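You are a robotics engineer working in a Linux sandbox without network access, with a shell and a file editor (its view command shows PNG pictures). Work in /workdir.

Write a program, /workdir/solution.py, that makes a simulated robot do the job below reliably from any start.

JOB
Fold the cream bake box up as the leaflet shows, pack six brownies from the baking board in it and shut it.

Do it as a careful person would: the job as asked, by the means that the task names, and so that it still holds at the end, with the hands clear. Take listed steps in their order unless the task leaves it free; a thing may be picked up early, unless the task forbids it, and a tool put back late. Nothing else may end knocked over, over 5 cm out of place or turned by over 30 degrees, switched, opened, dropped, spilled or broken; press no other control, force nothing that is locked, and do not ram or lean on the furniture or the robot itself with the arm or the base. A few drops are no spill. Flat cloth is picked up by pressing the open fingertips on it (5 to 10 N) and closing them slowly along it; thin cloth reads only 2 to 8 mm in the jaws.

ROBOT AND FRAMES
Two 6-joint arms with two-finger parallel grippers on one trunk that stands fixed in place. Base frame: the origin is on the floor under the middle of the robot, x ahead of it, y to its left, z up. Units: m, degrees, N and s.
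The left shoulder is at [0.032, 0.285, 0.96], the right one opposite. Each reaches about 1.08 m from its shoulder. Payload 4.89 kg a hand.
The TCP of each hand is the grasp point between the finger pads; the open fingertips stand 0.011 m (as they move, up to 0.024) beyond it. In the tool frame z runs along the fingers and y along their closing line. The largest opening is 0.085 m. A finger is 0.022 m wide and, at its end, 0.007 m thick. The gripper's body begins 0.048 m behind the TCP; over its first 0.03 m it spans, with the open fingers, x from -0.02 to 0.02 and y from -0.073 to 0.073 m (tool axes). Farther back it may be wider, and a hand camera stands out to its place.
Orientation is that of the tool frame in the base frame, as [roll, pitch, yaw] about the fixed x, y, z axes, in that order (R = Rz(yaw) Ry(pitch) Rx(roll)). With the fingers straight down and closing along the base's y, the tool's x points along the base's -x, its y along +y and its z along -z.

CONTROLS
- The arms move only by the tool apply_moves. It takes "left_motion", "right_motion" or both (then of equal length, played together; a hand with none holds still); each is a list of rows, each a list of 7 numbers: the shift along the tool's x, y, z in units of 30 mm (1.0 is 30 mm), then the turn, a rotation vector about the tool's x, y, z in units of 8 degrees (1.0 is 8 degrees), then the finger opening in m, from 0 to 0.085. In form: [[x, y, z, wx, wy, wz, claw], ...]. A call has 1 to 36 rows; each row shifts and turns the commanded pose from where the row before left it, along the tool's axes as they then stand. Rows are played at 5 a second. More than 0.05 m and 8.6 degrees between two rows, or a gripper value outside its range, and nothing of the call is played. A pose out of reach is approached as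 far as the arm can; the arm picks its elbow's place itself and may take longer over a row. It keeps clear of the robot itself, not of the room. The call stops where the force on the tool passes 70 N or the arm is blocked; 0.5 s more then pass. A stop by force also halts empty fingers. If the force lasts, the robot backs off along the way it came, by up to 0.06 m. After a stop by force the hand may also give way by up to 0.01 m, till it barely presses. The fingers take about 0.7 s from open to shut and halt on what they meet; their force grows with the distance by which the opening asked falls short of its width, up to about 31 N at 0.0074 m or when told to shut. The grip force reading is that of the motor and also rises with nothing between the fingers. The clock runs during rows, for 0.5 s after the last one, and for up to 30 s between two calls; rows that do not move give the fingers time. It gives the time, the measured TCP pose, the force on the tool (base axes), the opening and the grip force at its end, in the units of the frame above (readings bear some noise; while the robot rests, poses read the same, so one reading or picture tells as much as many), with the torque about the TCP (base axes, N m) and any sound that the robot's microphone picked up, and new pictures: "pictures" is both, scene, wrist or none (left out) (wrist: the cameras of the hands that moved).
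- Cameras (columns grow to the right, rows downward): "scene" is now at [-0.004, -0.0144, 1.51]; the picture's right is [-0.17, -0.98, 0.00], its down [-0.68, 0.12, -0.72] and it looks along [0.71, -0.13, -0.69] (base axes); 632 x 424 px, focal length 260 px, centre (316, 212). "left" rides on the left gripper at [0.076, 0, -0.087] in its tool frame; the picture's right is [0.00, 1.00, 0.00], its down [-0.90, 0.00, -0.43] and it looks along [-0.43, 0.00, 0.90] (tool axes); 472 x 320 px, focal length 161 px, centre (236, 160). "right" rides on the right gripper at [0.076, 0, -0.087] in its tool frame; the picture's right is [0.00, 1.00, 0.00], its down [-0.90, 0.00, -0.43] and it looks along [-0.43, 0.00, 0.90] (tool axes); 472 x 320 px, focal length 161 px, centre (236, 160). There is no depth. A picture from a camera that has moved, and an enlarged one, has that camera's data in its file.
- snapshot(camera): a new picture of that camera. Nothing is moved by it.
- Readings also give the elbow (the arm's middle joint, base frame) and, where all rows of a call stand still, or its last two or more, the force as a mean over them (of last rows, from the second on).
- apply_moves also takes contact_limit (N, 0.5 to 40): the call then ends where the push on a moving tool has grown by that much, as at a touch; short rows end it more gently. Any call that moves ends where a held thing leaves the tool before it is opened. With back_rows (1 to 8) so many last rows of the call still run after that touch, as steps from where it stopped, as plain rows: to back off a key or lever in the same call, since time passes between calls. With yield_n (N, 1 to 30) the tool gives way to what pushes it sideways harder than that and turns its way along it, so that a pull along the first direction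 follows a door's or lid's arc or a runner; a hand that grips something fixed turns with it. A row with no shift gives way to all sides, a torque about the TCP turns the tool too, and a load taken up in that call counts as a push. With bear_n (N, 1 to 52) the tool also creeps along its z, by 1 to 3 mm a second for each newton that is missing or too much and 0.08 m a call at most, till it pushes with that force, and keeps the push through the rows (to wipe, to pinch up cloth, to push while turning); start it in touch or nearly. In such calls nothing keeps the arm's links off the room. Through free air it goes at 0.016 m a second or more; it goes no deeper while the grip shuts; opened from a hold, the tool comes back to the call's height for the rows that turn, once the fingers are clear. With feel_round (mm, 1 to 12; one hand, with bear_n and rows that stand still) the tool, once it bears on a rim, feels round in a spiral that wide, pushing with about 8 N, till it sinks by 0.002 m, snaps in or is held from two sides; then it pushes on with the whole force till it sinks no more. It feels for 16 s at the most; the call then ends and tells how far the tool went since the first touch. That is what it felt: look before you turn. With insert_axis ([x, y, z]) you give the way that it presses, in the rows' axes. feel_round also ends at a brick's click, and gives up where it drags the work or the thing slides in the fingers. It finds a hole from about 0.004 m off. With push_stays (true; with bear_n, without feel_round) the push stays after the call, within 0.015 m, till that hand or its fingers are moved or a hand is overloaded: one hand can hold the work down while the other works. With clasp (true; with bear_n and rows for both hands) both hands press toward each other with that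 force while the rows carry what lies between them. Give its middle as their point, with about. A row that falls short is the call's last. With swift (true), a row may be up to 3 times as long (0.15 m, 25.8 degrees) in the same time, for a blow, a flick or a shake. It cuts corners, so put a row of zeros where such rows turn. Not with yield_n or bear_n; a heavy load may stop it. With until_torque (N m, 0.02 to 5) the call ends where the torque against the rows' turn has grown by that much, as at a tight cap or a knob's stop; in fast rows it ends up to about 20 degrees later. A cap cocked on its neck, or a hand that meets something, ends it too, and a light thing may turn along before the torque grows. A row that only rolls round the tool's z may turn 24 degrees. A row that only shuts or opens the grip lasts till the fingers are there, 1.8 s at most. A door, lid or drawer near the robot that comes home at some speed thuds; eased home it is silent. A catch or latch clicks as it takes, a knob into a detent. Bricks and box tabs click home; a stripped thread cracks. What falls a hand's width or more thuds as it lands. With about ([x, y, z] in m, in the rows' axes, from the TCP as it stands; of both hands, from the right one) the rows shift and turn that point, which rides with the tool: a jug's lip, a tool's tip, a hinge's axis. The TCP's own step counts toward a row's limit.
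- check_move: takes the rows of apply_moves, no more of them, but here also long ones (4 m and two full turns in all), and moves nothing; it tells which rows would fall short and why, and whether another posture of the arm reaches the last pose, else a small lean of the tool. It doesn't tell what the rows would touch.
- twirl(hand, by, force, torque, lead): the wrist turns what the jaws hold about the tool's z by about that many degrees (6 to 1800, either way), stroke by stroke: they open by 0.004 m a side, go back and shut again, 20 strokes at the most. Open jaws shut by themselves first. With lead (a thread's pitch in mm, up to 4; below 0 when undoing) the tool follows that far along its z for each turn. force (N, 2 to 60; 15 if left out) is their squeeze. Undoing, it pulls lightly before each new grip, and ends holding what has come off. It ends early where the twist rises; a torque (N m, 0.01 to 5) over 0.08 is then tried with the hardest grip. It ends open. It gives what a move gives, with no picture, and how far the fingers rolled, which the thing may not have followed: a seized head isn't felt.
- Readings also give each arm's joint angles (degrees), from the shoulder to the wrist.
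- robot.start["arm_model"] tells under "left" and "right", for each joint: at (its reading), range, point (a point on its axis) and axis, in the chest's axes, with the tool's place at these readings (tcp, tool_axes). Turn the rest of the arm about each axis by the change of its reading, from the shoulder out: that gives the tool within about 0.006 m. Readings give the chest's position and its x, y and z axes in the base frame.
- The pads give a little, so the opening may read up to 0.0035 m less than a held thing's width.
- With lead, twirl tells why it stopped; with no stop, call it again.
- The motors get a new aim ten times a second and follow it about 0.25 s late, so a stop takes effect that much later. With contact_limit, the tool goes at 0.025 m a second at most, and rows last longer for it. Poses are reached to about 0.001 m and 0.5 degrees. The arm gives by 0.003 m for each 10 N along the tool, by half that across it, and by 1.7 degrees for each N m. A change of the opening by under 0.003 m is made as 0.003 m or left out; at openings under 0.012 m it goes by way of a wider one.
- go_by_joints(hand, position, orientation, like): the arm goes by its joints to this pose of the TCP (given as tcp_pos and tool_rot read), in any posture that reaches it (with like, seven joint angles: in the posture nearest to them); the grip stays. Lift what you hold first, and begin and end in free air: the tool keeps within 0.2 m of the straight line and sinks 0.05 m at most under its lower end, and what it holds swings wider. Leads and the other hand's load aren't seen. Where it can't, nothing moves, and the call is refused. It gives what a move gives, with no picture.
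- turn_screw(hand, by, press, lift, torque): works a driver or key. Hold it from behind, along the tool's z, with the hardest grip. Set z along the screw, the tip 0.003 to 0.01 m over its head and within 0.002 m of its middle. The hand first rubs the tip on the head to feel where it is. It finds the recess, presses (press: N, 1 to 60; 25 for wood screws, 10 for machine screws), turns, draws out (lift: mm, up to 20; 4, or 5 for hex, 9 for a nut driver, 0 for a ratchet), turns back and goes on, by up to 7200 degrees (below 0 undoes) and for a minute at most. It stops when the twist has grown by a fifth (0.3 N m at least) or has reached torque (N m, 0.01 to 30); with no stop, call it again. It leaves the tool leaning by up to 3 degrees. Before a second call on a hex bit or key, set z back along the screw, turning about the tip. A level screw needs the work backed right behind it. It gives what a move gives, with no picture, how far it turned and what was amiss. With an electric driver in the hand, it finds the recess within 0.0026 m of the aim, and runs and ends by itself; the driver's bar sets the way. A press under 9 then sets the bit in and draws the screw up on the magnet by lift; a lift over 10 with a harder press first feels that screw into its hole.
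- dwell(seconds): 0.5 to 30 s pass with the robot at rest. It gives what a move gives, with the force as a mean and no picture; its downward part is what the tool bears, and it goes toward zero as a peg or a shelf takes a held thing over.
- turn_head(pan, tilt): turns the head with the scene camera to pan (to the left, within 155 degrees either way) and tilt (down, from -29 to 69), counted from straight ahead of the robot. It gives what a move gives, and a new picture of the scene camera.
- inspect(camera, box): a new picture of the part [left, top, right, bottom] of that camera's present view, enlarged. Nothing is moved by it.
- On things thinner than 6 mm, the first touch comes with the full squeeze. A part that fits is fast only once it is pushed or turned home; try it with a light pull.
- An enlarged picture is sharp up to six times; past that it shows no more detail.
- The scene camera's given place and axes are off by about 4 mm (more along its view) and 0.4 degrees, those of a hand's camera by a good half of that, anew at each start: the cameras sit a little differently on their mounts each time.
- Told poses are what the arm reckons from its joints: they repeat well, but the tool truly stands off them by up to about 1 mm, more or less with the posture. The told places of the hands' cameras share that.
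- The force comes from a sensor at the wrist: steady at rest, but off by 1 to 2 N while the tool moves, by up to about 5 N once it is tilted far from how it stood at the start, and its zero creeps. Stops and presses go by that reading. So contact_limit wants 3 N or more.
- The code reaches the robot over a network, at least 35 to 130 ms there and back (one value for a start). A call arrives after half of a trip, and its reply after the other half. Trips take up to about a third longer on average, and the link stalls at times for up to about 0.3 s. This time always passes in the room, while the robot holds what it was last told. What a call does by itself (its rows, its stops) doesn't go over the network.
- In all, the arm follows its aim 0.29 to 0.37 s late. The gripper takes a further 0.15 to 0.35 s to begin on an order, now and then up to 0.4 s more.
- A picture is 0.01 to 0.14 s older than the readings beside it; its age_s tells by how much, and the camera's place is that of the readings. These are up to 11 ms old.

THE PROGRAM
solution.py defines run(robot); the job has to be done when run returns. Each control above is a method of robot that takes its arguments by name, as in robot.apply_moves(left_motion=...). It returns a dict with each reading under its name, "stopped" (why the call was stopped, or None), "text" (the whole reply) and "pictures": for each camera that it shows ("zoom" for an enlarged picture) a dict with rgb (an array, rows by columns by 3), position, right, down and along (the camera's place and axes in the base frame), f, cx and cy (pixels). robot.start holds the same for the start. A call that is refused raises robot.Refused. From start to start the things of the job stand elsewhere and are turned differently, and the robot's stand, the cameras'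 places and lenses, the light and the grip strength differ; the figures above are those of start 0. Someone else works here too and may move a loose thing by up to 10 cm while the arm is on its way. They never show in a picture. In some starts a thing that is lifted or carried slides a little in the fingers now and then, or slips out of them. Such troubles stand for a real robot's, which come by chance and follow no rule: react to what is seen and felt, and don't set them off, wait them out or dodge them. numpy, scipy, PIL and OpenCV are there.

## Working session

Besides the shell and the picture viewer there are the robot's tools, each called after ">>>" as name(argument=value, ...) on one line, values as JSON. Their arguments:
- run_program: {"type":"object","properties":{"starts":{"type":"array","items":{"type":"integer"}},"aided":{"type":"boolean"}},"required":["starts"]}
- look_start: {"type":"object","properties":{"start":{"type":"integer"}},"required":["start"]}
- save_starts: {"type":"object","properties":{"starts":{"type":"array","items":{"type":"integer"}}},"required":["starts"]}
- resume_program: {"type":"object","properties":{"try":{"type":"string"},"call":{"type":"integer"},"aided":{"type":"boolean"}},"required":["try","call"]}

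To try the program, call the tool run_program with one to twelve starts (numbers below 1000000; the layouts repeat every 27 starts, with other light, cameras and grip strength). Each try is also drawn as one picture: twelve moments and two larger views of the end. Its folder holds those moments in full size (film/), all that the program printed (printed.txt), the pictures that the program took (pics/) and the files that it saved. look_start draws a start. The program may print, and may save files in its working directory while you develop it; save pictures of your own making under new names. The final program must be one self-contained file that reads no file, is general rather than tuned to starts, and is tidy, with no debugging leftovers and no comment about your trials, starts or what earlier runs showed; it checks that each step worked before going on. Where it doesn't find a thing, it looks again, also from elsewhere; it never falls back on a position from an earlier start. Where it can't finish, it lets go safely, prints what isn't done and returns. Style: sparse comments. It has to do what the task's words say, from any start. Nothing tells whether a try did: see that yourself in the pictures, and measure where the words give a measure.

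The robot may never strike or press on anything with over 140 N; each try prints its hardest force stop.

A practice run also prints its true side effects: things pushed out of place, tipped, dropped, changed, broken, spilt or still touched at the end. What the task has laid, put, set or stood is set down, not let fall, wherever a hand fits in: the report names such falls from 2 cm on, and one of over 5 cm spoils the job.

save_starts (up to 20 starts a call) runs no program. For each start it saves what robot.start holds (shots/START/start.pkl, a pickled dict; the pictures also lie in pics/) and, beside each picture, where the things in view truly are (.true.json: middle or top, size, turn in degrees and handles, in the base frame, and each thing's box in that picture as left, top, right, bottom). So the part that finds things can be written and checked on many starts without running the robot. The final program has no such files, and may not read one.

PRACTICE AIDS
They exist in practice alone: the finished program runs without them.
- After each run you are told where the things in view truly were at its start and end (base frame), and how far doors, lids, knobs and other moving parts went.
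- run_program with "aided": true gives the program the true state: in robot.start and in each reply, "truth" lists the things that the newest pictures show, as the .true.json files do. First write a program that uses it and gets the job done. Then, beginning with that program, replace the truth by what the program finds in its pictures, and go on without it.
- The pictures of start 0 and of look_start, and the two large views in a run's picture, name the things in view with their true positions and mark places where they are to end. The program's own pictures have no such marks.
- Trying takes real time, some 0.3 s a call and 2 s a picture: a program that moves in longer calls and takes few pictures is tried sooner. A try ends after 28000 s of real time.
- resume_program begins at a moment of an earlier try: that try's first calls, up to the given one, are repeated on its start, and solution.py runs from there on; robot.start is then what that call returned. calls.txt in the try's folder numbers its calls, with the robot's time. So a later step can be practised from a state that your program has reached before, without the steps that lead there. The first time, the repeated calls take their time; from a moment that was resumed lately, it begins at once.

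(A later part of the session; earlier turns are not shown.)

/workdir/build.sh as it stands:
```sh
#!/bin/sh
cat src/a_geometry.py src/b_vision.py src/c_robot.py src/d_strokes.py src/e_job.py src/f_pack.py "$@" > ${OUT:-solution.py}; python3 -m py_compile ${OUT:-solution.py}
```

```bash
cd /workdir; cat src/f_pack.py dbg.py dev.sh lg.sh ex.sh ov.py
```

```text
    # ---- packing

    def in_box(self):
        return [at_frame(PACKED, self.frame.child(*place)) for place in self.packed]

    def find_packed(self):
        """Make sure of the brownies in the box, and find any that have strayed into it or beside it."""
        def shows(brownie):
            top = top_of(brownie)
            top = top[CARD.first_hit(self.box, picture.eye, top)[0] > 1]
            return len(top) < 10 or picture.read(picture.brown, top).mean() > 0.45

        picture = self.eyes.zoom(self.frame.world([(x, y, 0) for x, y in rectangle(-90, 90, -90, 90)]), 90)
        self.packed = [place for place, brownie in zip(self.packed, self.in_box()) if shows(brownie)]
        for brownie in self.in_box():
            picture.strike_out(brownie)
        for state in find_brownies(picture, self.table, self.floor_at):
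            if state['z'] == PACKED['z']:
                self.packed.append((*self.frame.local(frame_of(state).origin)[:2], state['yaw'] - self.box['yaw']))
            else:
                self.brownies = distinct([*self.brownies, state])

    def slots(self, across, others):
        """The next free place in each half of the box for a brownie that is held across this width."""
        box, length, slots = self.frame, 95 - across, []
        taken = np.vstack([*map(BROWNIE.points, others), box.world([(0, 200, 0)])])
        for s in (1, -1):
            later = max(0, 2 - sum(s * box.local(frame_of(state).origin)[0] > 0 for state in others if state['z'] == TABLE + 3))
            places = ((y, box.child(s * (across / 2 + 6.5), y + length / 2, -90), room) for room in range(9, 3, -1)
                      for y in range(room - 83, 88 - room - length - later * (43 + room)))
            slots += itertools.islice(((y, place) for y, place, room in places
                                       if gap_to(taken, at_frame(self.box, place), (length, across)) >= room), 1)
        return [Frame(*place.origin[:2], TABLE + 3, place.yaw) for _, place in sorted(slots, key=lambda slot: slot[0])]

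    def descent(self, take):
        return [self.raised(take + unit(take.p * (1, 1, 0)) * -60), take + 50 * UP]

    def ferry(self, start, end, lean, across):
        """The poses that carry a brownie: low over the table, higher only where the box's wall is near."""
        poses, swing = [], end.yaw - start.yaw
        for t in np.linspace(0, 1, 2 + int(max(np.linalg.norm(end.origin - start.origin) / 25, abs(swing) / 8))):
            x, y, _ = start.origin + (end.origin - start.origin) * t
            near = gap_to(vec(x, y, 0), self.box, (176, 186)) < 75
            poses.append(brownie_grip(Frame(x, y, HIGH if near else LOW, start.yaw + swing * t), lean, across - SQUEEZE))
        return poses

    def packing_way(self, brownie):
        """The hand, the grip's frames on the brownie and in the box, its lean and its width; None if there is no way."""
        others = [state for state in self.brownies + self.in_box() if state is not brownie]
        things = np.vstack([CARD.points(self.box), *map(BROWNIE.points, others)])
        for across, extra in ((52, 0), (43, 90)):
            slots = self.slots(across, others)
            for slot, lean, hand, spin, flip in itertools.product(slots, (12, 0, 20, 27), (RIGHT, LEFT), (0, 180), (0, -1, 1)):
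                end, lean = slot.child(0, 0, spin), lean * cos(spin)
                start = Frame(*frame_of(brownie).origin, end.yaw + wrap(brownie['yaw'] + extra - end.yaw, 180) + 180 * flip)
                take, put = brownie_grip(start, lean, across + 14), brownie_grip(end, lean, across + 4)
                if abs(start.yaw - end.yaw) < 200 and min(hand_gap(take, things), hand_gap(put, things)) > 0.5:
                    path = [*self.descent(take), take, *self.ferry(start, end, lean, across), put, self.raised(put)]
                    if self.hands.could(hand, path):
                        return hand, start, end, lean, across

    def hover_over(self, brownie):
        """Bring a hand over the brownie and look closely; returns the way to pack it."""
        for _ in range(3):
            way = self.packing_way(brownie)
            if not way:
                raise Trouble('there is no way to take a brownie into the box')
            hand, start, end, lean, across = way
            self.park(OTHER[hand])
            _, hover = self.reach([(hand, self.descent(brownie_grip(start, lean, across + 14)))])
            self.hands.go({hand: hover})
            seen = fit_brownie(brownie, self.eyes.snap(hand), 15)
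            if not seen:
                raise Trouble('the brownie is not where it was')
            shift, swing = np.hypot(seen['x'] - brownie['x'], seen['y'] - brownie['y']), wrap(seen['yaw'] - brownie['yaw'], 180)
            brownie.update(seen)
            if shift < 7 and abs(swing) < 12:
                return hand, Frame(*frame_of(seen).origin, start.yaw + swing), end, lean, across
        raise Trouble('the brownie does not stay in place')

    def set_down(self, hand, spot, lean, across):
        """Lower the held brownie onto the spot, and let go."""
        hands, down = self.hands, brownie_grip(spot, lean, across - SQUEEZE) + 1.5 * UP
        try:
            hands.go({hand: slow(10, [down])}, guard=4)
        except Trouble:
            if hands.pose(hand).p[2] > down.p[2] + 10:
                raise
        release = brownie_grip(spot, lean, across + 4) + (hands.aim[hand].p - down.p)
        hands.go({hand: [release, release, *slow(15, [release + 62 * UP])]})

    def pack_one(self, brownie):
        hands = self.hands
        hand, start, end, lean, across = self.hover_over(brownie)
        take, path = brownie_grip(start, lean, across + 14), self.ferry(start, end, lean, across)
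        hands.go({hand: [take + 28 * UP]})
        hands.go({hand: [take]}, guard=4)
        hands.go({hand: [brownie_grip(start, lean, across - SQUEEZE)] * 2})
        guess = at_frame({'z': HIGH}, end.child(0, 0, 90 * (across < 50)))
        try:
            hands.go({hand: [*slow(12, path[:1]), *slow(30, path[1:])]})
            held = settle_brownie(guess, self.eyes.snap(hand), {'x': 5, 'y': 5, 'yaw': 1})
            if not held:
                raise Slipped('the brownie is not in the fingers')
            if not self.box_in_place():
                raise Trouble('the box has been moved')
            slid = end.local(frame_of(held).origin)[0]
            spot = end.child(np.clip(slid, -2, 2) - slid, 0, 0)
            hands.go({hand: [path[-1] + (spot.origin - end.origin)]})
            self.set_down(hand, spot, lean, across)
        except Trouble as trouble:
            if not isinstance(trouble, Slipped):
                hands.go({hand: slow(30, path[::-1])})
                self.set_down(hand, start, lean, across)
            raise
        self.packed.append((*self.frame.local(end.origin)[:2], guess['yaw'] - self.box['yaw']))

    def pack(self):
        def all_packed():
            self.find_goods()
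            self.find_packed()
            return len(self.packed) >= 6

        def step(_):
            far_first = sorted(self.brownies, key=lambda state: -np.hypot(state['x'], state['y'] + 420))
            brownie = next(filter(self.packing_way, far_first), None)
            if not brownie:
                raise Trouble('no brownie that can be packed is to be seen')
            self.pack_one(brownie)

        self.move_box(125, 90)
        self.repeat('packing', all_packed, step, tries=14)

    # ---- shutting

    def bend_back_wall(self, _):
        """Crease the back wall upright while the box is held down by a side wall."""
        def ways(hand):
            start = self.box['back'] + self.box['lid'] * 0.75 - 6
            return lambda box: self.lid_ways(box, [hand], 101, (55, 68), start)

        def rim(hand):
            return -86.5 * side_of(self.frame, self.table, hand), -45, 53

        hand = next((hand for hand in (RIGHT, LEFT) if self.workable(self.frame, ways(hand)(self.frame), rim(hand))), RIGHT)
        self.fold(ways(hand), rim(hand), {'back': 45, 'lid': 3}, {'back': (10, 75), 'lid': (-10, 30)})
        self.unpin()

    def tuck_wings(self, _):
        """Both hands press the wings in and draw the lid over by them, till they are inside the side walls."""
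        strokes = {}
        for hand in HANDS:
            stroke = wing_stroke(self.frame, side_of(self.frame, self.table, hand), self.box['back'], self.box['lid'],
                                 min(self.box[wing] for wing in WINGS))
            _, strokes[hand] = self.reach([(hand, stroke)])
        if not self.box_in_place():
            raise Trouble('the box has been moved')
        self.expect({'back': 89, 'lid': 62, **dict.fromkeys(WINGS, 88)})
        self.hands.go(strokes)
        self.park()
        self.look({'lid': (20, 80)})

    def press_lid(self, _):
        """One hand pushes the lid down while the other steers its flap in behind the front wall."""
        def steer_ways(hand):
            s = side_of(self.frame, self.table, hand)
            return [(hand, way) for lean in (0.3, 0.15)
                    for way in either_way(steer_stroke(self.frame, s, lean, self.box['flap']), -self.table.R[:, 0])]

        def push_ways():
            return [(hand, way) for hand in (RIGHT, LEFT) if any(self.could(*way) for way in steer_ways(OTHER[hand]))
                    for way in either_way(push_stroke(self.frame, side_of(self.frame, self.table, hand), min(self.box['lid'], 70)),
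                                          -self.table.R[:, 0])]

        pusher, (touch, first, *lower) = self.approach(push_ways)
        self.hands.go({pusher: [touch, first]})
        self.hands.pressing = {pusher: first}
        guide, steer = self.reach(steer_ways(OTHER[pusher]))
        self.hands.go({guide: steer[:3]})
        self.hands.go({guide: steer[3:6], pusher: lower[:3]})
        self.hands.pressing = {pusher: lower[2]}
        self.hands.go({guide: steer[6:]})
        self.hands.pressing = {}
        self.expect({'back': 90, 'lid': 91})
        self.hands.go({pusher: [*lower[3:], *lower[-1:] * 25, lower[-1] + 30 * UP]})
        self.park()
        self.look({'lid': (40, 95)})

    def shut(self):
        unknown = {'back': (10, 95), 'lid': (-10, 95)}
        self.repeat('bending the back wall', lambda: self.box['back'] > 33, self.bend_back_wall, unknown)
        self.repeat('tucking the wings in', lambda: self.box['back'] > 80 and self.box['lid'] > 45, self.tuck_wings, unknown)
        self.repeat('shutting the lid', lambda: self.box['back'] + self.box['lid'] > 176, self.press_lid, unknown)


def run(robot):
    job = Job(robot)
    steps = [('find the blank and the brownies', job.survey), ('fold the sides up', job.fold_sides),
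             ('fold the ears in', job.fold_ears), ('roll the front wall', job.fold_front),
             ('lock the front wall', job.seat_front), ("fold the lid's flap and wings", job.fold_lid_flaps),
             ('raise the lid', job.raise_lid), ('pack the brownies', job.pack), ('shut the box', job.shut)]
    for k, (name, step) in enumerate(steps):
        try:
            step()
        except (Trouble, robot.Refused) as trouble:
            print(f'Stopped: {trouble}. Not done: {", ".join(name for name, _ in steps[k:])}.')
            job.let_go()
            return
    print('The box is folded, packed with six brownies and shut.')


# ======== development layer
import builtins,time,traceback
np.set_printoptions(legacy='1.25')
np.set_printoptions(suppress=True,precision=1,linewidth=200)
T0=time.time()
def print(*a):
    with open('log.txt','a') as f: builtins.print(*a,file=f)
NAMES={'front wall':'front','wall top':'top','inner wall':'inner','back wall':'back','lid':'lid','lid flap':'flap'}
for w,s_ in(('left',-1),('right',1)): NAMES.update({f'{w} side':('side',s_),f'{w} lid wing':('wing',s_),f'{w} back ear':('ear',s_,1),f'{w} front ear':('ear',s_,-1)})
def short(h): return h if isinstance(h,str) else h[0][0]+'LR'[h[1]>0]+('' if len(h)<3 else 'fb'[h[2]>0])
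def true_state(truth):
    T={t['name'][15:]:t for t in truth or [] if t['name'].startswith('cream')}
    out={NAMES[k]:t['now'] for k,t in T.items() if 'now' in t}
    M={'left side':(-86.5,0),'right side':(86.5,0),'back wall':(0,91.5),'front wall':(0,-91.5)}
    if abs(out.get('back',9))<1:
        M['lid']=(0,142.7)
        if abs(out.get('lid',9))<1: M.update({'lid flap':(0,315.3),'left lid wing':(-82.1,229.5),'right lid wing':(82.1,229.5)})
    a=[M[k] for k in M if k in T]; b=[T[k]['pivot'][:2] for k in M if k in T]
    if '' in T: a.append((0,0)); b.append(T['']['centre'][:2])
    if len(a)>1:
        a=np.array(a)@[1,1j]; b=np.array(b)@[1000,1000j]
        w=np.sum((b-b.mean())*np.conj(a-a.mean())); w/=abs(w); o=b.mean()-w*a.mean()
        out.update(x=o.real,y=o.imag,yaw=np.degrees(np.angle(w)))
    return out
class Spy:
    def __init__(s,robot): s._r=robot; s.start=dict(robot.start); s.Refused=robot.Refused; s.n=RESUME['n'] if RESUME else 0; s.truth=None; s.t=0; s.last=None
    def __getattr__(s,name):
        def call(**k):
            s.n+=1; r=getattr(s._r,name)(**k)
            if r.get('truth') is not None and r.get('pictures'): s.truth=r['truth']
            if r.get('pictures'): s.last=list(r['pictures'].values())[0]
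            s.t=r.get('time_s',s.t)
            if name=='check_move':
                if 'every row' not in r['text']: print(f'   #{s.n} check',' '.join(r['text'].split())[:170])
            elif name=='apply_moves':
                extra=[l for l in r['text'].split('\n') if not l.startswith(('time_s','left_','right_','chest','head','left joints','right joints','stops so far'))]
                extra=[l for l in extra if not l.startswith('hardest press')]
                if any('arm' in l for l in extra): extra.append(str({h[0]:r[h+'_joint angles'] for h in HANDS}))
                if extra: print(f'   #{s.n} !',' | '.join(extra).replace('; the commanded pose is now the measured one','').replace('the held thing left the tool','left')[:330])
                F={h[0]:np.round(r[h+'_wrist_force']).astype(int).tolist() for h in HANDS if h+'_motion' in k and np.linalg.norm(r[h+'_wrist_force'])>6 and h not in JOB.hands.pressing}
                if F and VERBOSE: print(f'   #{s.n} force',F)
                if TRACE and min(r[h+'_tcp_pos'][2] for h in HANDS if h+'_motion' in k and h not in JOB.hands.pressing or h+'_motion' in k and len(k)==1)<TRACE_Z and len(list(k.values())[0])>2 and TRACE_IF(): s.peek(r,k)
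            return r
        return call
    def peek(s,r,k):
        T={}; ims=[]
        for cam in TRACE_CAMS:
            s.n+=1
            if cam=='scene':
                px=JOB.eyes.wide.project(JOB.frame.world((0,TRACE_AT,50))); q=s._r.inspect(camera='scene',box=[int(v) for v in(*np.maximum(px-(66,50),0),*np.minimum(px+(66,50),(632,424)))])
            else: q=s._r.snapshot(camera=cam)
            T.update(true_state(q.get('truth'))); im=list(q['pictures'].values())[0]['rgb']
            cv2.imwrite(f'peek_{s.n:03d}.jpg',cv2.putText(cv2.resize(im[:,:,::-1],(400,300)),str(s.n),(5,20),0,.6,(0,255,255),2))
        print(f'    peek#{s.n}',' '.join(f"{short(h)}={v:.0f}" for h,v in T.items() if h in (*TRACE,'x','y')),{h[0]:(JOB.frame.local(vec(*r[h+'_tcp_pos'])*1000).round().astype(int).tolist(),np.round(r[h+'_wrist_force']@JOB.frame.R).astype(int).tolist(),round(r[h+'_finger_gap']*1000)) for h in HANDS if h+'_motion' in k})
TRACE_IN=None
_rep=Job.repeat
TRIES=None
def repeat(j,what,done,step,unknown=None,tries=4): return _rep(j,what,done,step,unknown,TRIES or tries)
Job.repeat=repeat
def TRACE_IF(): return not TRACE_IN or any(f.name in TRACE_IN for f in traceback.extract_stack()) and not any(f.name in('reach','park') for f in traceback.extract_stack())
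TRACE=None; TRACE_Z=1.0; TRACE_CAMS=['scene']; TRACE_AT=50
def compare(state,support):
    t=true_state(JOB.robot.truth); o=''
    if 'x' in t:
        e=frame_of({**t,'z':TABLE}).local(frame_of(state).origin); o=f"e=({e[0]:.1f},{e[1]:.1f},{wrap(state['yaw']-t['yaw']):.1f})"
    o+=f' sup={support:.2f}'
    for h in CARD.hinges:
        if h in JOB.loose or abs(t.get(h,state[h])-state[h])>4: o+=f" {short(h)}={state[h]:.0f}"+(f"/{t[h]:.0f}" if h in t else '')
    return o
_locate=locate_card
def locate_card(guess,pictures,loose,unknown):
    state,support=_locate(guess,pictures,loose,unknown)
    who=traceback.extract_stack()[-2].name
    text=compare(state,support)
    if who=='box_in_place': text=' '.join(text.split()[:2])+f' d={apart(state,guess):.1f}'
    print(f'  #{JOB.robot.n} t={JOB.robot.t:.0f} {"here" if who=="box_in_place" else who}',text)
    DUMP.append(dict(n=JOB.robot.n,guess=dict(guess),loose=list(loose),unknown=dict(unknown),state=dict(state),truth=true_state(JOB.robot.truth),mounts={k:v.copy() for k,v in JOB.eyes.mounts.items()},solids=[x for h in HANDS for x in JOB.hands.solids(h)]))
    return state,support
DUMP=[]
_fb=fit_brownie
def fit_brownie(guess,picture,reach): return _told(_fb(guess,picture,reach),guess)
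_sb=settle_brownie
def settle_brownie(guess,picture,slack): return _told(_sb(guess,picture,slack),guess)
def _told(o,guess):
    who=traceback.extract_stack()[-3].name
    if who in('hover_over','pack_one'):
        t=[b for b in JOB.robot.truth or [] if b['name']=='brownie']; t=min(t,key=lambda b:np.hypot(b['centre'][0]*1000-guess['x'],b['centre'][1]*1000-guess['y'])) if t else None
        print(f'  #{JOB.robot.n} {who}',o and f"d=({o['x']-guess['x']:.1f},{o['y']-guess['y']:.1f},{wrap(o['yaw']-guess['yaw'],180):.0f}) sup={o['support']:.2f}",t and berr(o or guess,t))
        if not o or SAVE: cv2.imwrite(f'fb_{JOB.robot.n:03d}.png',JOB.robot.last['rgb'][:,:,::-1])
    return o
SAVE=False
def berr(o,t): return f"err=({o['x']-t['centre'][0]*1000:.1f},{o['y']-t['centre'][1]*1000:.1f},z{o['z']+11.3-t['centre'][2]*1000:.0f},{wrap(o['yaw']-t['yaw'],180):.0f})"
_fp=Job.find_packed
def find_packed(j):
    _fp(j); L=lambda p:'(%.0f,%.0f)'%tuple(j.frame.local(p)[:2])
    t=[vec(*b['centre'])*1000 for b in j.robot.truth or [] if b['name']=='brownie']
    print(f'  #{j.robot.n} t={j.robot.t:.0f} out={len(j.brownies)} in',' '.join('(%.0f,%.0f)%.0f'%(x,y,wrap(a+90,180)) for x,y,a in j.packed),'true',' '.join(L(p)+(f'z{p[2]:.0f}' if p[2]>757 else '') for p in t if np.abs(j.frame.local(p)[:2]).max()<100))
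    cv2.imwrite(f'packed_{j.robot.n:03d}.png',j.robot.last['rgb'][:,:,::-1])
Job.find_packed=find_packed
def snapshot_state(j,k):
    r=lambda d:{a:round(float(b),2) for a,b in d.items()}
    return dict(k=k,n=j.robot.n,box=r(j.box),loose=list(j.loose),table=[*j.table.origin.tolist(),float(j.table.yaw)],board=r(j.board),brownies=[r(b) for b in j.brownies],
        mounts={a:b.tolist() for a,b in j.eyes.mounts.items()},clicks=j.hands.clicks,rest={h:q.tolist() for h,q in j.hands.rest_joints.items()},model=j.robot.start['arm_model'],
        gaps={h:j.hands.aim[h].gap for h in HANDS},
        pressing={h:(q.p.tolist(),q.R.tolist(),q.gap,q.pace,j.pinned_at.tolist()) for h,q in j.hands.pressing.items()},extra={a:getattr(j,a) for a in('packed',) if hasattr(j,a)})
def run(robot):
    global JOB
    import pickle
    robot=Spy(robot)
    if RESUME:
        robot.start['arm_model']=RESUME['model']
        if 'left_tcp_pos' not in robot.start: robot.start.update(robot.dwell(seconds=.5))
    j=JOB=Job(robot); first=0
    if RESUME:
        R=RESUME; j.box=R['box']; j.loose=set(R['loose']); j.table=Frame(*R['table']); j.board=R['board']; j.brownies=R['brownies']; j.hands.clicks=R['clicks']; first=R['k']
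        j.hands.rest_joints={h:np.array(q) for h,q in R['rest'].items()}
        for a,b in R['mounts'].items(): j.eyes.mounts[a][:]=b
        for h in HANDS: j.hands.aim[h].gap=R['gaps'][h]
        for h,(p,RR,g,pace,at) in R.get('pressing',{}).items(): j.hands.pressing[h]=j.hands.aim[h]=Pose(p,np.array(RR),g,pace); j.pinned_at=np.array(at)
        j.packed=[tuple(p) if not isinstance(p,dict) else (*j.frame.local(frame_of(p).origin)[:2],p['yaw']-j.box['yaw']) for p in R.get('extra',{}).get('packed',[])]
        j.eyes.snap('scene')
    steps='survey fold_sides fold_ears fold_front seat_front fold_lid_flaps raise_lid pack shut'.split()
    for k,name in list(enumerate(steps))[first:LAST]:
        if k:
            with open('states.txt','a') as f: builtins.print(repr(snapshot_state(j,k)),file=f)
        print(f'== {k} {name} #{robot.n} t={robot.t:.0f} real={time.time()-T0:.0f}')
        try: getattr(j,name)()
        except Exception as e:
            print('STOP',name,repr(e))
            if not isinstance(e,Trouble): print(traceback.format_exc()[-900:])
            break
        if k==0: print('  table',j.table.origin,round(j.table.yaw,1),j.frame.origin,len(j.brownies))
    else:
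        if LAST and LAST<9:
            with open('states.txt','a') as f: builtins.print(repr(snapshot_state(j,LAST)),file=f)
    pickle.dump(DUMP,open('dump.pkl','wb'))
    print(f'== end #{robot.n} t={robot.t:.0f} real={time.time()-T0:.0f}')
#!/bin/bash
# dev.sh LAST [run_dir stage]  -> solution.py with the development layer
R=None; [ -n "$2" ] && R=$(grep "^{'k': $3," $(find runs/$2 -name states.txt) | tail -1)
printf "LAST=$1\nVERBOSE=${V:-1}\nRESUME=%s\n" "$R" > /tmp/cfg.py; echo "$X" >> /tmp/cfg.py
sh build.sh dbg.py /tmp/cfg.py; [ -n "$2" ] && echo "$R" | cut -c1-30; true
#!/bin/bash
# lg.sh run_dir : log without the settled hinges
sed -E 's/ e[LR][fb]=(8[5-9]|9[0-4])(\/(8[5-9]|9[0-4]))?//g; s/ s[LR]=(8[6-9]|9[0-4])(\/(8[6-9]|9[0-4]))?//g; s/stopped in row/row/; s/; the commanded pose is now the measured one//' runs/$1/log.txt | cut -c1-${W:-230}
#!/bin/bash
# ex.sh RUN : the exceptions in the logs of a run
for d in $(ls -d runs/$1_start* | sort -t t -k3 -n); do echo "--- ${d#runs/}: $(tail -1 $d/log.txt)"; grep -E "trying again|STOP|Error|check |! " $d/log.txt | grep -vE "hand\): left$|heard: [a-z ,]*click[a-z ,]*$" | cut -c1-${W:-150} | head -${N:-8}; done
# ov.py run n [n...] : overlay of the fitted card on the picture of call n
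import sys,os,pickle,json,glob
os.system('OUT=/tmp/s.py sh build.sh'); exec(open('/tmp/s.py').read())
def load(run,n):
    D=[d for d in pickle.load(open(f'runs/{run}/dump.pkl','rb')) if d['n']==n][-1]
    calls=[int(l.split()[0]) for l in open(f'runs/{run}/calls.txt') if 'inspect' in l or 'snapshot' in l]
    files=sorted([p for p in glob.glob(f'runs/{run}/pics/*.png') if '/000_' not in p],key=lambda p:int(os.path.basename(p).split('_')[0]))
    f=files[calls.index(n)-len(calls)]
    data=json.load(open(f[:-4]+'.json')); data['rgb']=cv2.imread(f)[:,:,::-1]
    return D,data,Picture(data,D['mounts']['scene'],D['solids'])
def draw(data,pic,state):
    im=cv2.resize(data['rgb'][:,:,::-1],None,fx=1.5,fy=1.5)
    ch,px,out,pitch=CARD.edges(state,pic); off,found=find_edges(pic,card_look,px,out,pitch,2.5)
    for p,f in zip(px,found): cv2.circle(im,tuple(((p+.5)*1.5).astype(int).tolist()),2,(0,200,0) if f else (255,0,255),-1)
    return im
if __name__=='__main__':
    fs=[]
    for a in sys.argv[1:]:
        run,n=a.split(':'); D,data,pic=load(run,int(n)); fs.append(f'/tmp/ov{len(fs)}.png'); cv2.imwrite(fs[-1],draw(data,pic,D['state']))
    os.system('python3 mont.py pics/m.png 2 '+' '.join(fs))
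```

```bash
cd /workdir; cat ev.py dsl.py mkds.py; ls ds; ls runs | tail -40; cat dry.py
```

```text
# ev.py PATTERN [all] : rerun the looks, print the hinge errors against the truth
exec(open('dsl.py').read())
from multiprocessing import Pool
def fix(u):
    u=dict(u)
    if 'inner' in u: u={'front':u['front'],'inner':(0,130),'top':u['top']}
    if 'lid' in u and u['lid'][1]>70: u={'back':(10,95),'lid':(-10,95),('wing',1):(0,95),('wing',-1):(0,95)}
    return u
def one(d):
    p=pic(d); t0=time.time(); u=fix(d['unknown']); T=d['truth']
    R=[locate_card(g,[p],d['loose'],u) for g in d['guesses']]
    s,sup=max(R,key=lambda r:merit(r[0],[p])); bad=[]
    if 'x' in T:
        e=frame_of({**T,'z':TABLE}).local(frame_of(s).origin)
        if np.hypot(*e[:2])>4 or abs(wrap(s['yaw']-T['yaw']))>1.2: bad.append(f"e=({e[0]:.1f},{e[1]:.1f},{wrap(s['yaw']-T['yaw']):.1f})")
    for h in u:
        if h in T and abs(T[h]-s[h])>(5 if h[0]!='ear' and h not in('top','inner') else 12): bad.append(f'{short(h)}={s[h]:.0f}/{T[h]:.0f}')
    if sup<.6: bad.append('low')
    show=' '.join(f'{short(h)}={s[h]:.0f}'+(f'/{T[h]:.0f}' if h in T else '') for h in u)
    return d['run'][1:].replace('_start',':'),d['n'],round(sup,2),bad,show,time.time()-t0,s
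if __name__=='__main__':
    L=[d for d in looks(sys.argv[1]) if (d['unknown'] or 'poses' in sys.argv) and d['mounts']['scene'].any()]
    with Pool(2) as P: R=P.map(one,L,2)
    for r in R:
        if r[3] or 'all' in sys.argv: print(r[0],r[1],r[2],' '.join(r[3]),'|',r[4])
    print(len(R),'looks; bad',sum(bool(r[3]) for r in R),'max t %.1f'%max(r[5] for r in R),'support pct',np.percentile([r[2] for r in R],(1,10,50)))
    pickle.dump({(r[0],r[1]):r[6] for r in R},open('/tmp/ev.pkl','wb'))
import sys,os,pickle,json,glob,time
os.system(f'OUT=/tmp/s{os.getpid()}.py sh build.sh'); exec(open(f'/tmp/s{os.getpid()}.py').read()); os.remove(f'/tmp/s{os.getpid()}.py')
np.set_printoptions(suppress=True,precision=2,linewidth=200,legacy='1.25')
def looks(pat='*'): return [d for f in sorted(glob.glob(f'ds/{pat}.pkl')) for d in pickle.load(open(f,'rb'))]
def pic(d,file=None,cam='scene'):
    file=file or d['file']; data=json.load(open(file[:-4]+'.json')); data['rgb']=cv2.imread(file)[:,:,::-1]
    p=Picture(data,d['mounts'][cam],d['solids']); p.rgb=data['rgb']; return p
def short(h): return h if isinstance(h,str) else h[0][0]+'LR'[h[1]>0]+('' if len(h)<3 else 'fb'[h[2]>0])
# mkds.py RUN... : looks of these runs -> ds/<run>.pkl (list of dict with picture file)
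import sys,pickle,glob,os
os.makedirs('ds',exist_ok=True)
for run in [d[5:] for r in sys.argv[1:] for d in glob.glob(f'runs/{r}*')]:
    if not os.path.exists(f'runs/{run}/dump.pkl'): continue
    D=pickle.load(open(f'runs/{run}/dump.pkl','rb'))
    calls=[(int(l.split()[0]),l.split()[-1]) for l in open(f'runs/{run}/calls.txt') if 'inspect' in l or 'snapshot' in l]
    files=sorted([p for p in glob.glob(f'runs/{run}/pics/*.png') if '/000_' not in p],key=lambda p:int(os.path.basename(p).split('_')[0]))
    F=dict(zip([c[0] for c in calls][::-1],files[::-1])); out={}
    for d in D:
        if d['n'] in F and 'zoom' in F[d['n']]:
            if d['n'] in out: out[d['n']]['guesses'].append(d['guess']); out[d['n']]['states'].append(d['state'])
            else: out[d['n']]={**d,'file':F[d['n']],'run':run,'guesses':[d['guess']],'states':[d['state']]}
    pickle.dump(list(out.values()),open(f'ds/{run}.pkl','wb')); print(run,len(out),end='; ')
037_start2.pkl
038_start2.pkl
039_start2.pkl
040_start2.pkl
041_start0.pkl
041_start1.pkl
041_start12.pkl
041_start14.pkl
041_start17.pkl
041_start20.pkl
041_start22.pkl
041_start3.pkl
041_start5.pkl
041_start8.pkl
020_start2
021_start2
022_start2
023_start2
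024_start2
025_start2
026_start2
027_start2
028_start2
029_start2
030_start2
031_start1
031_start12
031_start14
031_start17
031_start20
031_start22
031_start5
031_start8
032_start14
032_start17
032_start2
033_start2
034_start2
035_start2
036_start2
037_start2
038_start2
039_start2
040_start2
041_start0
041_start1
041_start12
041_start14
041_start17
041_start20
041_start22
041_start3
041_start5
041_start8
import pickle,sys,os,time,traceback
os.system('OUT=/tmp/s.py sh build.sh'); exec(open('/tmp/s.py').read())
np.set_printoptions(suppress=True,precision=1,linewidth=200)
L=pickle.load(open('layouts.pkl','rb'))
def solve(arm,q,pose,lim):
    for _ in range(20):
        p,R,P,W=arm.forward(q); e=np.r_[(pose.p-p)/300,Rotation.from_matrix(pose.R@R.T).as_rotvec()]
        if np.abs(e).max()<1e-3: return q
        J=np.vstack([np.cross(W,p-P).T/300,W.T]); d=J.T@np.linalg.solve(J@J.T+1e-5*np.eye(6),e)
        q=np.clip(q+np.degrees(d)*min(1,.4/np.abs(d).max()),*lim.T)
def segdist(a,b,c,d):
    t=np.linspace(0,1,7)[:,None]; return np.linalg.norm((a+(b-a)*t)[:,None]-(c+(d-c)*t),axis=-1).min()
class Fake:
    class Refused(Exception): pass
    def __init__(s,k):
        r=pickle.load(open(f'shots/{k}/start.pkl','rb')); r.pop('pictures'); s.start=r; s.r=dict(r); s.t=0; s.notes={}; s.stage=''
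        s.arm={h:Arm(r['arm_model'][h],r['chest position']) for h in HANDS}
        s.lim={h:np.array(r['arm_model'][h]['range'])[JOINTS]+np.outer([2,2,8,2,2,2],[1,-1]) for h in HANDS}
        s.q={h:vec(*r[h+'_joint angles'])[JOINTS] for h in HANDS}
        s.pose={h:Pose(vec(*r[h+'_tcp_pos'])*1000,Rotation.from_euler('xyz',r[h+'_tool_rot'],degrees=True).as_matrix(),85) for h in HANDS}
    def check_move(s,**k): return {'text':'ok'}
    def note(s,k,v):
        k=(s.stage,k); s.notes[k]=min(s.notes.get(k,1e9),v)
    def limbs(s,h):
        P=s.arm[h].forward(s.q[h])[2]; q=s.pose[h]; a=q.p+np.array([(0,0,-100),(30,0,-95),(85,0,-100),(0,0,5),(0,0,-40),(0,-45,-65),(0,45,-65)])@q.R.T
        return [(P[2],P[3],45),(P[3],P[4],52),(P[4],P[5],52),(P[5],a[0],42),(a[1],a[2],22),(a[3],a[4],14),(a[5],a[6],25)]
    def apply_moves(s,left_motion=None,right_motion=None,contact_limit=None):
        M={h:m for h,m in((LEFT,left_motion),(RIGHT,right_motion)) if m}; n=len(list(M.values())[0]); s.t+=.5
        for i in range(n):
            dt=.2
            for h,m in M.items():
                row=vec(*m[i]); a=s.pose[h]
                assert np.linalg.norm(row[:3])*30<=50 and np.linalg.norm(row[3:6])*8<=8.6 and 0<=row[6]<=.085,row
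                if np.abs(row[:6]).max()<1e-6 and abs(row[6]*1000-a.gap)>1: dt=1.0
                if contact_limit: dt=max(dt,np.linalg.norm(row[:3])*30/25)
                s.pose[h]=b=Pose(a.p+a.R@row[:3]*30,a.R@Rotation.from_rotvec(row[3:6]*8,degrees=True).as_matrix(),row[6]*1000)
                q=solve(s.arm[h],s.q[h],b,s.lim[h])
                if q is None: raise RuntimeError(f'IK {h} {b.p} {s.q[h]}')
                s.q[h]=q
            s.t+=dt
            if i%2==0 or i==n-1:
                A,B=s.limbs(LEFT),s.limbs(RIGHT)
                if np.linalg.norm(s.pose[LEFT].p-s.pose[RIGHT].p)<600: s.note('arms',min(segdist(a,b,c,d)-r-t for a,b,r in A for c,d,t in B))
                for h in M:
                    if s.pose[h].p[2]<900 and s.stage!='pack':
                        pts=np.vstack(finger_solids(s.pose[h])); low=pts[pts[:,2]<TABLE+36]
                        if len(low): s.note('goods',min(gap_to(low,b,(43,52)) for b in s.job.brownies or [s.job.board]))
                    for a,b,r in (A if h==LEFT else B)[1:5]:
                        for p in(a,b):
                            if s.job.table and r==52: u=s.job.table.local(p); s.note('table',np.hypot(min(u[0],0),max(u[2],0))-70)
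                            if s.job.table and p[2]-r<TABLE+300: s.note('leaflet',385+.3*(p[2]-TABLE)-s.job.table.local(p)[0]-r)
        for h in M:
            b=s.pose[h]; s.r.update({h+'_tcp_pos':list(b.p/1000),h+'_tool_rot':list(Rotation.from_matrix(b.R).as_euler('xyz',degrees=True)),h+'_finger_gap':max(b.gap,3)/1000,
              h+'_wrist_force':[0,0,30.*(b.p[2]<TABLE+14 or s.stage=="shut" and b.p[2]<TABLE+64)],h+'_joint angles':list(np.insert(s.q[h],2,0))})
        s.r.update(stopped=None,text='heard: click' if s.stage=='seat_front' else ''); return dict(s.r)
class Dry(Job):
    def look(s,unknown=None): s.looks+=1
    def box_in_place(s): s.looks+=1; return True
    def find_goods(s): s.park(); s.looks+=2
    def find_packed(s): pass
    def pack_one(s,b):
        w=s.packing_way(b)
        if not w: raise RuntimeError(f"no way for {b['x']:.0f},{b['y']:.0f},{b['yaw']:.0f} packed {len(s.packed)}")
        n=len(s.used); super().pack_one(b); e=s.frame.local(w[2].origin); s.used[n:]=[f'{w[0][0]}{w[3]:.0f}'+'*'*(w[4]<50)+f'({e[0]:.0f},{e[1]:.0f})']
        s.brownies.remove(b); pass
    def survey(s):
        l=s.layout; s.looks=0
        s.hands.go({h:[REST[h]] for h in HANDS}); s.hands.rest_joints={h:s.hands.joints(h) for h in HANDS}
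        s.box.update(l['box']); s.board=l['board']; s.brownies=[dict(b) for b in l['brownies']]; E=Frame(*l['edge']); s.table=E.child(0,E.local((600,40,TABLE))[1],0)
        s.eyes.snap=lambda h:None
    def reach(s,ways):
        n=[0]
        def count():
            for w in ways: n[0]+=1; yield w
        h,st=super().reach(count()); s.used.append(h[0]+(str(n[0]-1) if n[0]>1 else '')); return h,st
    def station(s,*a):
        f=super().station(*a); s.used.append('@%.0f'%s.table.local(f.origin)[1]); return f
def fit_brownie(b,*a): return b
settle_brownie=fit_brownie
def one(k,du=0):
    r=Fake(k); j=r.job=Dry(r); j.layout=l=L[k]; l['edge']=(l['edge'][0] if k==14 else (616 if l['edge'][0]<635 else 666)+du,*l['edge'][1:3],round(l['edge'][3]/45)*45); t0=time.time(); out=[]
    for name in 'survey fold_sides fold_ears fold_front seat_front fold_lid_flaps raise_lid pack shut'.split():
        r.stage=name; j.used=[]
        try: getattr(j,name)()
        except Exception as e:
            out.append(' '.join(j.used)+f' FAIL {name}: {e!r}')
            if not isinstance(e,(Trouble,RuntimeError)): traceback.print_exc()
            break
        out.append(' '.join(j.used))
    print(k,'|'.join(out),f't={r.t:.0f} looks={j.looks} cpu={time.time()-t0:.0f}',' '.join(f'{a[-5:]}:{b}{v:.0f}' for (a,b),v in r.notes.items() if v<(-15 if b in('arms','leaflet') else 8)),flush=True)
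if __name__=='__main__':
    from multiprocessing import Pool
    Pool(2).map(one,[int(a) for a in sys.argv[1:]] or range(27),1)
```

View /workdir/start0/pics/000_scene.png

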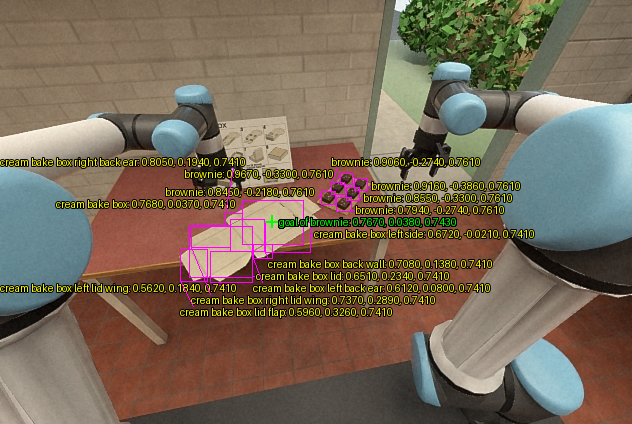

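```bash
cd /workdir; W=190 bash lg.sh 041_start14 | sed -n '1,200p'
```

```text
== 0 survey #0 t=0 real=0
  #3 t=2 find_box  sup=1.00/227
  #24 t=34 find_box  sup=1.00/227
  table [472.3 168.5 740. ] -45.2 [835.8 190.4 740. ] 6
== 1 fold_sides #30 t=36 real=60
  #33 t=43 here e=(0.5,0.5,-0.0) sup=0.99/137 d=0.2
   #35 force {'l': [2, -3, 8]}
  #37 t=54 find_box e=(0.7,0.8,-0.4) sup=1.00/243
  #41 t=62 here e=(0.7,0.6,-0.4) sup=1.00/231 d=0.2
   #43 force {'r': [-1, -4, 20]}
  #44 t=68 here e=(0.9,0.9,-0.4) sup=0.96/186 d=0.4
   #47 force {'l': [-4, 4, 11]}
  #50 t=90 find_box e=(1.0,0.9,-0.2) sup=0.84/196 eLf=-28/-29 eLb=-29
  #50 t=90 find_box e=(0.9,0.9,-0.2) sup=0.83/210 eLf=-1/-29 eLb=-29
   #51 ! row 2 (right hand): left
  #59 t=106 here e=(0.8,0.5,-0.2) sup=0.86/218 d=1.7
  #65 t=120 find_box e=(-1.7,0.3,-0.0) sup=0.90/252 eLf=-1/-29 eLb=-29
  #69 t=124 here e=(-1.5,0.4,-0.0) sup=0.89/239 d=0.3
   #71 force {'l': [-6, -5, 37]}
  #72 t=129 here e=(-1.8,0.5,-0.1) sup=0.89/224 d=0.4
   #75 force {'r': [0, -6, 8]}
  #78 t=155 find_box e=(-1.3,0.5,-0.3) sup=0.72/289 eLf=-1/-29 eLb=-30/-29 eRf=-23 eRb=-23/-23
  #78 t=155 find_box e=(-0.9,0.6,-0.2) sup=0.83/183 eLf=-1/-29 eLb=-30/-29 sR=46/87 eRf=0 eRb=10/-23
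== 2 fold_ears #78 t=155 real=226
   #79 ! row 2 (left hand): left
  #84 t=168 here e=(-1.7,-0.1,-0.2) sup=0.60/213 d=2.3
   #86 force {'r': [-1, -5, 24]}
  #87 t=174 here e=(-0.9,0.4,-0.1) sup=0.57/187 d=1.9
  #92 t=188 find_box e=(-1.1,0.4,-0.1) sup=0.58/186 sL=85/84 eLf=-1 eRf=-23/-23 eRb=-23/-23
  #92 t=188 find_box e=(-1.1,0.4,-0.1) sup=0.58/186 sL=85/84 eLf=-1 eLb=-23/88 eRf=-23/-23 eRb=-23/-23
  #97 t=202 find_box e=(-1.8,0.4,-0.2) sup=0.58/183 sL=81/79 eRf=-23/-23 eRb=-23/-23
  #97 t=202 find_box e=(-1.7,0.4,-0.2) sup=0.59/182 sL=81/79 eLf=71/88 eRf=-23/-23 eRb=-23/-23
  #102 t=216 find_box e=(-1.7,0.4,-0.3) sup=0.61/199 sL=77/75 eRf=-23/-23 eRb=-23/-23
  #102 t=216 find_box e=(-1.8,0.3,-0.3) sup=0.61/201 sL=77/75 eRf=-23/-23 eRb=-23/-23
   #103 ! row 2 (right hand): left
  #108 t=228 here e=(-2.0,0.3,-0.3) sup=0.78/302 d=0.9
   #110 force {'l': [-8, -3, 40]}
  #111 t=234 here e=(-1.8,0.4,-0.2) sup=0.75/289 d=0.9
  #116 t=252 find_box e=(-1.3,0.7,-0.2) sup=0.71/290 sL=76/75 sR=84/84 eRf=-23
  #116 t=252 find_box e=(-1.3,0.5,-0.2) sup=0.72/290 sL=76/75 sR=84/84 eRf=-23
  #121 t=271 find_box e=(-1.0,0.3,-0.2) sup=0.67/284 sL=76/75 sR=84/81
  #121 t=271 find_box e=(-1.0,0.3,-0.2) sup=0.67/284 sL=76/75 sR=84/81
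== 3 fold_front #121 t=271 real=406
   #122 ! row 2 (left hand): left
  #127 t=284 here e=(-0.9,-0.1,-0.1) sup=0.59/222 d=1.4
   #129 force {'r': [-1, -6, 27]}
  #130 t=289 here e=(-1.2,0.2,0.1) sup=0.59/189 d=1.1
  #135 t=301 find_box e=(-1.7,1.4,-0.4) sup=0.55/177 front=39/40 sL=76/75 sR=84/81
  #135 t=301 find_box e=(-1.7,1.3,-0.4) sup=0.55/177 front=39/40 sL=76/75 sR=84/81
  #141 t=321 find_box e=(-0.9,1.5,-0.1) sup=0.43/138 front=35/40 top=49 sL=75/75 sR=84/81
  #141 t=321 find_box e=(-0.5,1.5,-0.1) sup=0.40/125 front=70/40 top=0 sL=75/75 sR=84/81
  #144 t=323 find_box e=(-35.9,1.6,-0.2) sup=0.44/129 front=34/40 top=49 sL=76/75 sR=84/81
  #145 t=323 find_box e=(-36.0,-3.2,-5.8) sup=0.30/118 front=66/40 top=10 sL=76/75 sR=84/81
  #147 t=323 find_box e=(-36.2,1.6,-0.3) sup=0.40/149 front=34/40 top=49/50 sL=76/75 sR=84/81
  #148 t=323 find_box e=(-67.6,-43.3,89.8) sup=0.16/189 front=39/40 top=0/50 sL=76/75 sR=84/81
  #153 t=336 find_box e=(0.0,2.1,-0.1) sup=0.46/379 front=38/40 top=88/50 sL=75/75 sR=82/81
  #154 t=336 find_box e=(-1.1,2.1,-0.3) sup=0.49/278 front=70/40 top=4/50 sL=76/75 sR=80/81
rolling the front wall: the box is not to be seen; trying again
   #155 ! row 5 (right hand): left
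  #158 t=347 find_box e=(-1.4,1.4,-0.2) sup=0.68/291 front=34/40 top=49/50 sL=75/75 sR=84/81
  #158 t=347 find_box e=(-1.4,1.4,-0.2) sup=0.65/253 front=69/40 top=0/50 sL=75/75 sR=84/81
  #162 t=357 here e=(-1.4,1.4,-0.4) sup=0.44/162 d=0.6
  #164 t=363 find_box e=(-1.2,1.2,-0.2) sup=0.65/268 front=35/40 top=49/50 sL=75/75 sR=84/81
  #167 t=369 here e=(-1.3,1.3,-0.5) sup=0.43/161 d=0.9
  #169 t=375 find_box e=(-1.2,1.4,-0.2) sup=0.66/267 front=35/40 top=49/50 sL=76/75 sR=84/81
  #172 t=381 here e=(-1.4,1.3,-0.5) sup=0.42/160 d=0.9
  #174 t=386 find_box e=(-1.1,1.4,-0.2) sup=0.66/267 front=36/40 top=49/50 sL=75/75 sR=84/81
  #177 t=393 here e=(-1.3,1.3,-0.5) sup=0.44/160 d=0.9
  #179 t=398 find_box e=(-1.1,1.4,-0.2) sup=0.67/267 front=36/40 top=49/50 sL=75/75 sR=84/81
rolling the front wall: the box does not stay in place; trying again
  #181 t=400 find_box e=(-0.8,1.2,-0.1) sup=0.65/308 front=38/40 top=94/50 sL=75/75 sR=84/81
  #185 t=408 here e=(-0.2,0.6,0.1) sup=0.48/208 d=1.3
   #187 force {'r': [0, -5, 23]}
  #188 t=413 here e=(-0.2,1.3,0.0) sup=0.45/186 d=0.7
   #191 ! row 30 (left hand): left
  #194 t=434 find_box e=(-2.2,1.1,-0.5) sup=0.41/153 front=90/90 top=91/74 inner=98/104
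  #194 t=434 find_box e=(7.3,2.4,1.2) sup=0.33/150 front=74/90 top=90/74 inner=0/104 sL=76/89 sR=84/89
  #197 t=437 find_box e=(-2.4,1.1,-0.5) sup=0.44/153 front=91/90 top=91/74 inner=99/104
  #198 t=437 find_box e=(-41.4,28.0,-10.4) sup=0.29/191 front=38/90 top=69/74 inner=1/104 sL=75/89 sR=84/89
  #200 t=437 find_box e=(-5.7,-0.3,4.0) sup=0.31/170 front=91/90 top=91/75 inner=100/104
  #201 t=437 find_box e=(10.4,42.1,-0.4) sup=0.26/159 front=37/90 top=56/75 inner=53/104 sL=75/89 sR=84/89
  #206 t=448 find_box e=(0.0,2.3,-0.1) sup=0.60/254 front=88/90 top=4/75 inner=110/104
  #207 t=448 find_box e=(3.3,2.3,0.5) sup=0.52/288 front=87/90 top=91/75 inner=1/104 sL=85/89 eRf=84/90
   #210 force {'l': [-10, 9, 7]}
  #213 t=471 find_box e=(-1.8,1.3,-0.2) sup=0.54/152 front=90/90 top=91/75 inner=98/104
  #213 t=471 find_box e=(-0.7,1.5,-0.0) sup=0.51/150 front=88/90 top=79/75 inner=111/104
== 4 seat_front #213 t=471 real=720
   #214 ! row 2 (right hand): left
  #222 t=487 here e=(-1.2,0.8,-0.2) sup=0.75/273 d=2.4
  #228 t=502 find_box e=(0.4,1.9,-0.3) sup=0.79/293 front=91 top=92 inner=99
  #231 t=507 here e=(0.7,1.5,-0.1) sup=0.75/254 d=0.4
   #233 ! heard: click, click
  #235 t=518 find_box e=(0.4,1.6,-0.2) sup=0.83/271
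== 5 fold_lid_flaps #235 t=518 real=776
  #242 t=526 here e=(0.8,1.2,-0.1) sup=0.74/211 d=0.4
  #248 t=543 find_box  sup=0.77/307
  #252 t=552 here e=(0.1,0.3,-0.3) sup=0.90/105 d=0.3
   #254 force {'r': [0, -6, 24]}
  #255 t=557 here e=(0.6,0.4,-0.1) sup=0.77/143 d=0.7
  #261 t=576 find_box e=(0.1,-0.3,-0.3) sup=0.63/154 flap=91/90
  #261 t=576 find_box e=(0.4,-0.3,-0.3) sup=0.63/155 flap=91/90
   #262 ! row 2 (right hand): left
  #267 t=589 here e=(0.4,-0.4,-0.2) sup=0.78/298 d=0.3
   #269 force {'l': [-6, -5, 40]}
  #270 t=595 here e=(0.4,-0.3,-0.2) sup=0.75/281 d=0.3
   #273 force {'r': [6, -2, -2]}
  #275 t=612 find_box e=(0.7,-1.3,-0.1) sup=0.81/254 flap=90/90 wL=42/42
  #275 t=612 find_box e=(0.7,-1.3,-0.1) sup=0.81/254 flap=90/90 wL=42/42
   #276 ! row 2 (left hand): left
  #281 t=625 here e=(0.1,-0.3,-0.2) sup=0.71/95 d=1.4
   #283 force {'r': [1, -5, 19]}
  #284 t=630 here e=(1.2,-1.3,-0.0) sup=0.78/129 d=1.0
  #289 t=642 find_box e=(1.6,-1.3,0.1) sup=0.85/117 flap=89/90 wL=42/42 wR=40/40
  #289 t=642 find_box e=(1.6,-1.3,0.1) sup=0.85/117 flap=89/90 wL=42/42 wR=40/40
== 6 raise_lid #289 t=642 real=959
   #290 ! row 2 (right hand): left
  #295 t=657 here e=(0.4,-0.4,-0.1) sup=0.74/206 d=1.8
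   #297 force {'r': [-3, -6, 25]}
  #298 t=662 here e=(0.5,-0.4,-0.1) sup=0.68/168 d=1.6
  #304 t=688 find_box e=(0.4,0.3,-0.4) sup=0.72/218 back=22 lid=-0 flap=90 wL=42 wR=41
  #304 t=688 find_box e=(0.3,0.3,-0.4) sup=0.71/218 back=22 lid=-1 flap=90 wL=42 wR=40
== 7 pack #304 t=688 real=1037
   #305 ! row 2 (right hand): left
  #313 t=705 here e=(0.7,-0.4,-0.2) sup=0.83/213 d=0.7
  #319 t=718 find_box e=(0.7,-0.5,-0.0) sup=0.63/300 back=21/22 lid=-1/-1 flap=90/90 wL=42/42 wR=40/40
  #323 t=721 out=6 in  true 
  #328 hover_over d=(1.9,-1.1,0) sup=0.91 err=(2.9,-0.7,z0,-0)
   #332 ! row 3 (left hand): left
  #334 pack_one d=(0.9,5.4,-0) sup=0.46 err=(1.8,3.8,z5,0)
  #335 t=738 here e=(0.6,-0.3,-0.2) sup=0.76/275 d=0.4
  #342 t=748 out=5 in (33,-53)0 true (32,-51)
  #347 hover_over d=(1.0,-1.5,0) sup=0.91 err=(1.8,-0.5,z0,0)
  #352 pack_one d=(-1.9,-0.6,-0) sup=0.69 err=(-0.3,-2.8,z0,0)
  #353 t=766 here e=(0.9,-0.1,-0.1) sup=0.78/246 d=0.9
  #360 t=777 out=4 in (33,-53)0 (-32,-53)0 true (35,-51) (-32,-50)
  #365 hover_over d=(-0.7,-0.6,-1) sup=0.63 err=(0.1,0.4,z0,-0)
  #370 pack_one d=(-1.8,0.2,-0) sup=0.33 err=(-2.3,-1.3,z0,-0)
  #371 t=794 here e=(0.5,-0.4,-0.2) sup=0.60/292 d=0.2
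  #378 t=804 out=3 in (33,-53)0 (-32,-53)0 (33,-1)0 true (35,-51) (-32,-50) (33,-0)
  #383 hover_over d=(1.8,-1.3,0) sup=0.98 err=(1.9,0.1,z0,-1)
  #388 pack_one d=(0.2,2.0,-0) sup=0.91 err=(2.4,-0.1,z0,-1)
  #389 t=822 here e=(1.1,-0.2,-0.1) sup=0.75/253 d=1.1
  #396 t=833 out=2 in (33,-53)0 (-32,-53)0 (33,-1)0 (-32,-1)0 true (35,-51) (-32,-50) (35,-0) (-33,1)
  #401 hover_over d=(1.7,-1.6,-0) sup=0.81 err=(2.7,-0.9,z0,-0)
  #406 pack_one d=(-1.3,0.9,-0) sup=0.80 err=(0.7,-2.6,z-1,-0)
  #407 t=852 here e=(0.4,-0.5,-0.2) sup=0.57/293 d=0.1
  #414 t=862 out=1 in (33,-53)0 (-32,-53)0 (33,-1)0 (-32,-1)0 (32,51)0 true (35,-51) (-32,-50) (35,-0) (-33,1) (34,55)
  #419 hover_over d=(0.0,-1.9,-0) sup=0.83 err=(0.5,-0.6,z0,-1)
   #423 ! row 9 (right hand): left
  #425 pack_one d=(2.8,-2.6,0) sup=0.45 err=(-32.6,33.4,z64,-0)
  #426 t=880 here e=(1.3,-0.3,-0.1) sup=0.71/245 d=1.3
  #433 t=892 out=1 in (33,-53)0 (-32,-53)0 (33,-1)0 (-32,-1)0 (32,51)0 true (35,-51) (-32,-50) (35,-0) (-33,1) (35,55)
  #438 hover_over d=(-0.1,-1.4,0) sup=0.81 err=(0.4,-0.7,z0,-0)
  #443 pack_one d=(1.9,0.8,0) sup=0.76 err=(2.5,-0.2,z0,-0)
  #444 t=909 here e=(1.3,-0.3,-0.1) sup=0.71/245 d=1.3
  #451 t=921 out=0 in (33,-53)0 (-32,-53)0 (33,-1)0 (-32,-1)0 (32,51)0 (-32,51)0 true (35,-51) (-32,-50) (35,-0) (-33,1) (36,55) (-32,52)
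== 8 shut #451 t=921 real=1333
  #455 t=929 here e=(0.9,-0.1,-0.2) sup=0.60/275 d=0.8
   #457 force {'r': [0, -4, 19]}
  #458 t=934 here e=(0.9,0.1,-0.1) sup=0.62/240 d=1.0
  #465 t=958 find_box e=(1.5,-0.4,-0.2) sup=0.59/262 back=36/38 lid=2 flap=90 wL=42 wR=41
  #465 t=958 find_box e=(1.2,0.0,-0.1) sup=0.59/262 back=38/38 lid=-0 flap=90 wL=42 wR=40
   #466 ! row 2 (right hand): left
  #473 t=978 here e=(0.9,0.1,-0.2) sup=0.37/175 d=0.5
tucking the wings in: the box has been moved; trying again
  #477 t=987 find_box e=(1.6,-0.5,-0.3) sup=0.57/321 back=37/38 lid=1/-0 flap=90/90 wL=42/42 wR=41/40
  #482 t=1000 here e=(1.5,0.2,-0.1) sup=0.39/171 d=0.9
tucking the wings in: the box has been moved; trying again
  #486 t=1008 find_box e=(1.4,-1.1,-0.4) sup=0.58/321 back=36/38 lid=1/-0 flap=90/90 wL=42/42 wR=41/40
  #491 t=1020 here e=(0.6,-0.7,-0.7) sup=0.41/169 d=2.6
tucking the wings in: the box has been moved; trying again
  #495 t=1028 find_box e=(1.9,-1.0,-0.3) sup=0.59/320 back=36/38 lid=2/-0 flap=90/90 wL=42/42 wR=41/40
  #500 t=1040 here e=(1.4,-0.1,-0.2) sup=0.40/172 d=1.4
tucking the wings in: the box has been moved; trying again
  #504 t=1049 find_box e=(1.8,-0.9,-0.3) sup=0.60/321 back=36/38 lid=1/-0 flap=90/90 wL=42/42 wR=41/40
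STOP shut Trouble('tucking the wings in did not work')
== end #504 t=1049 real=1501
```

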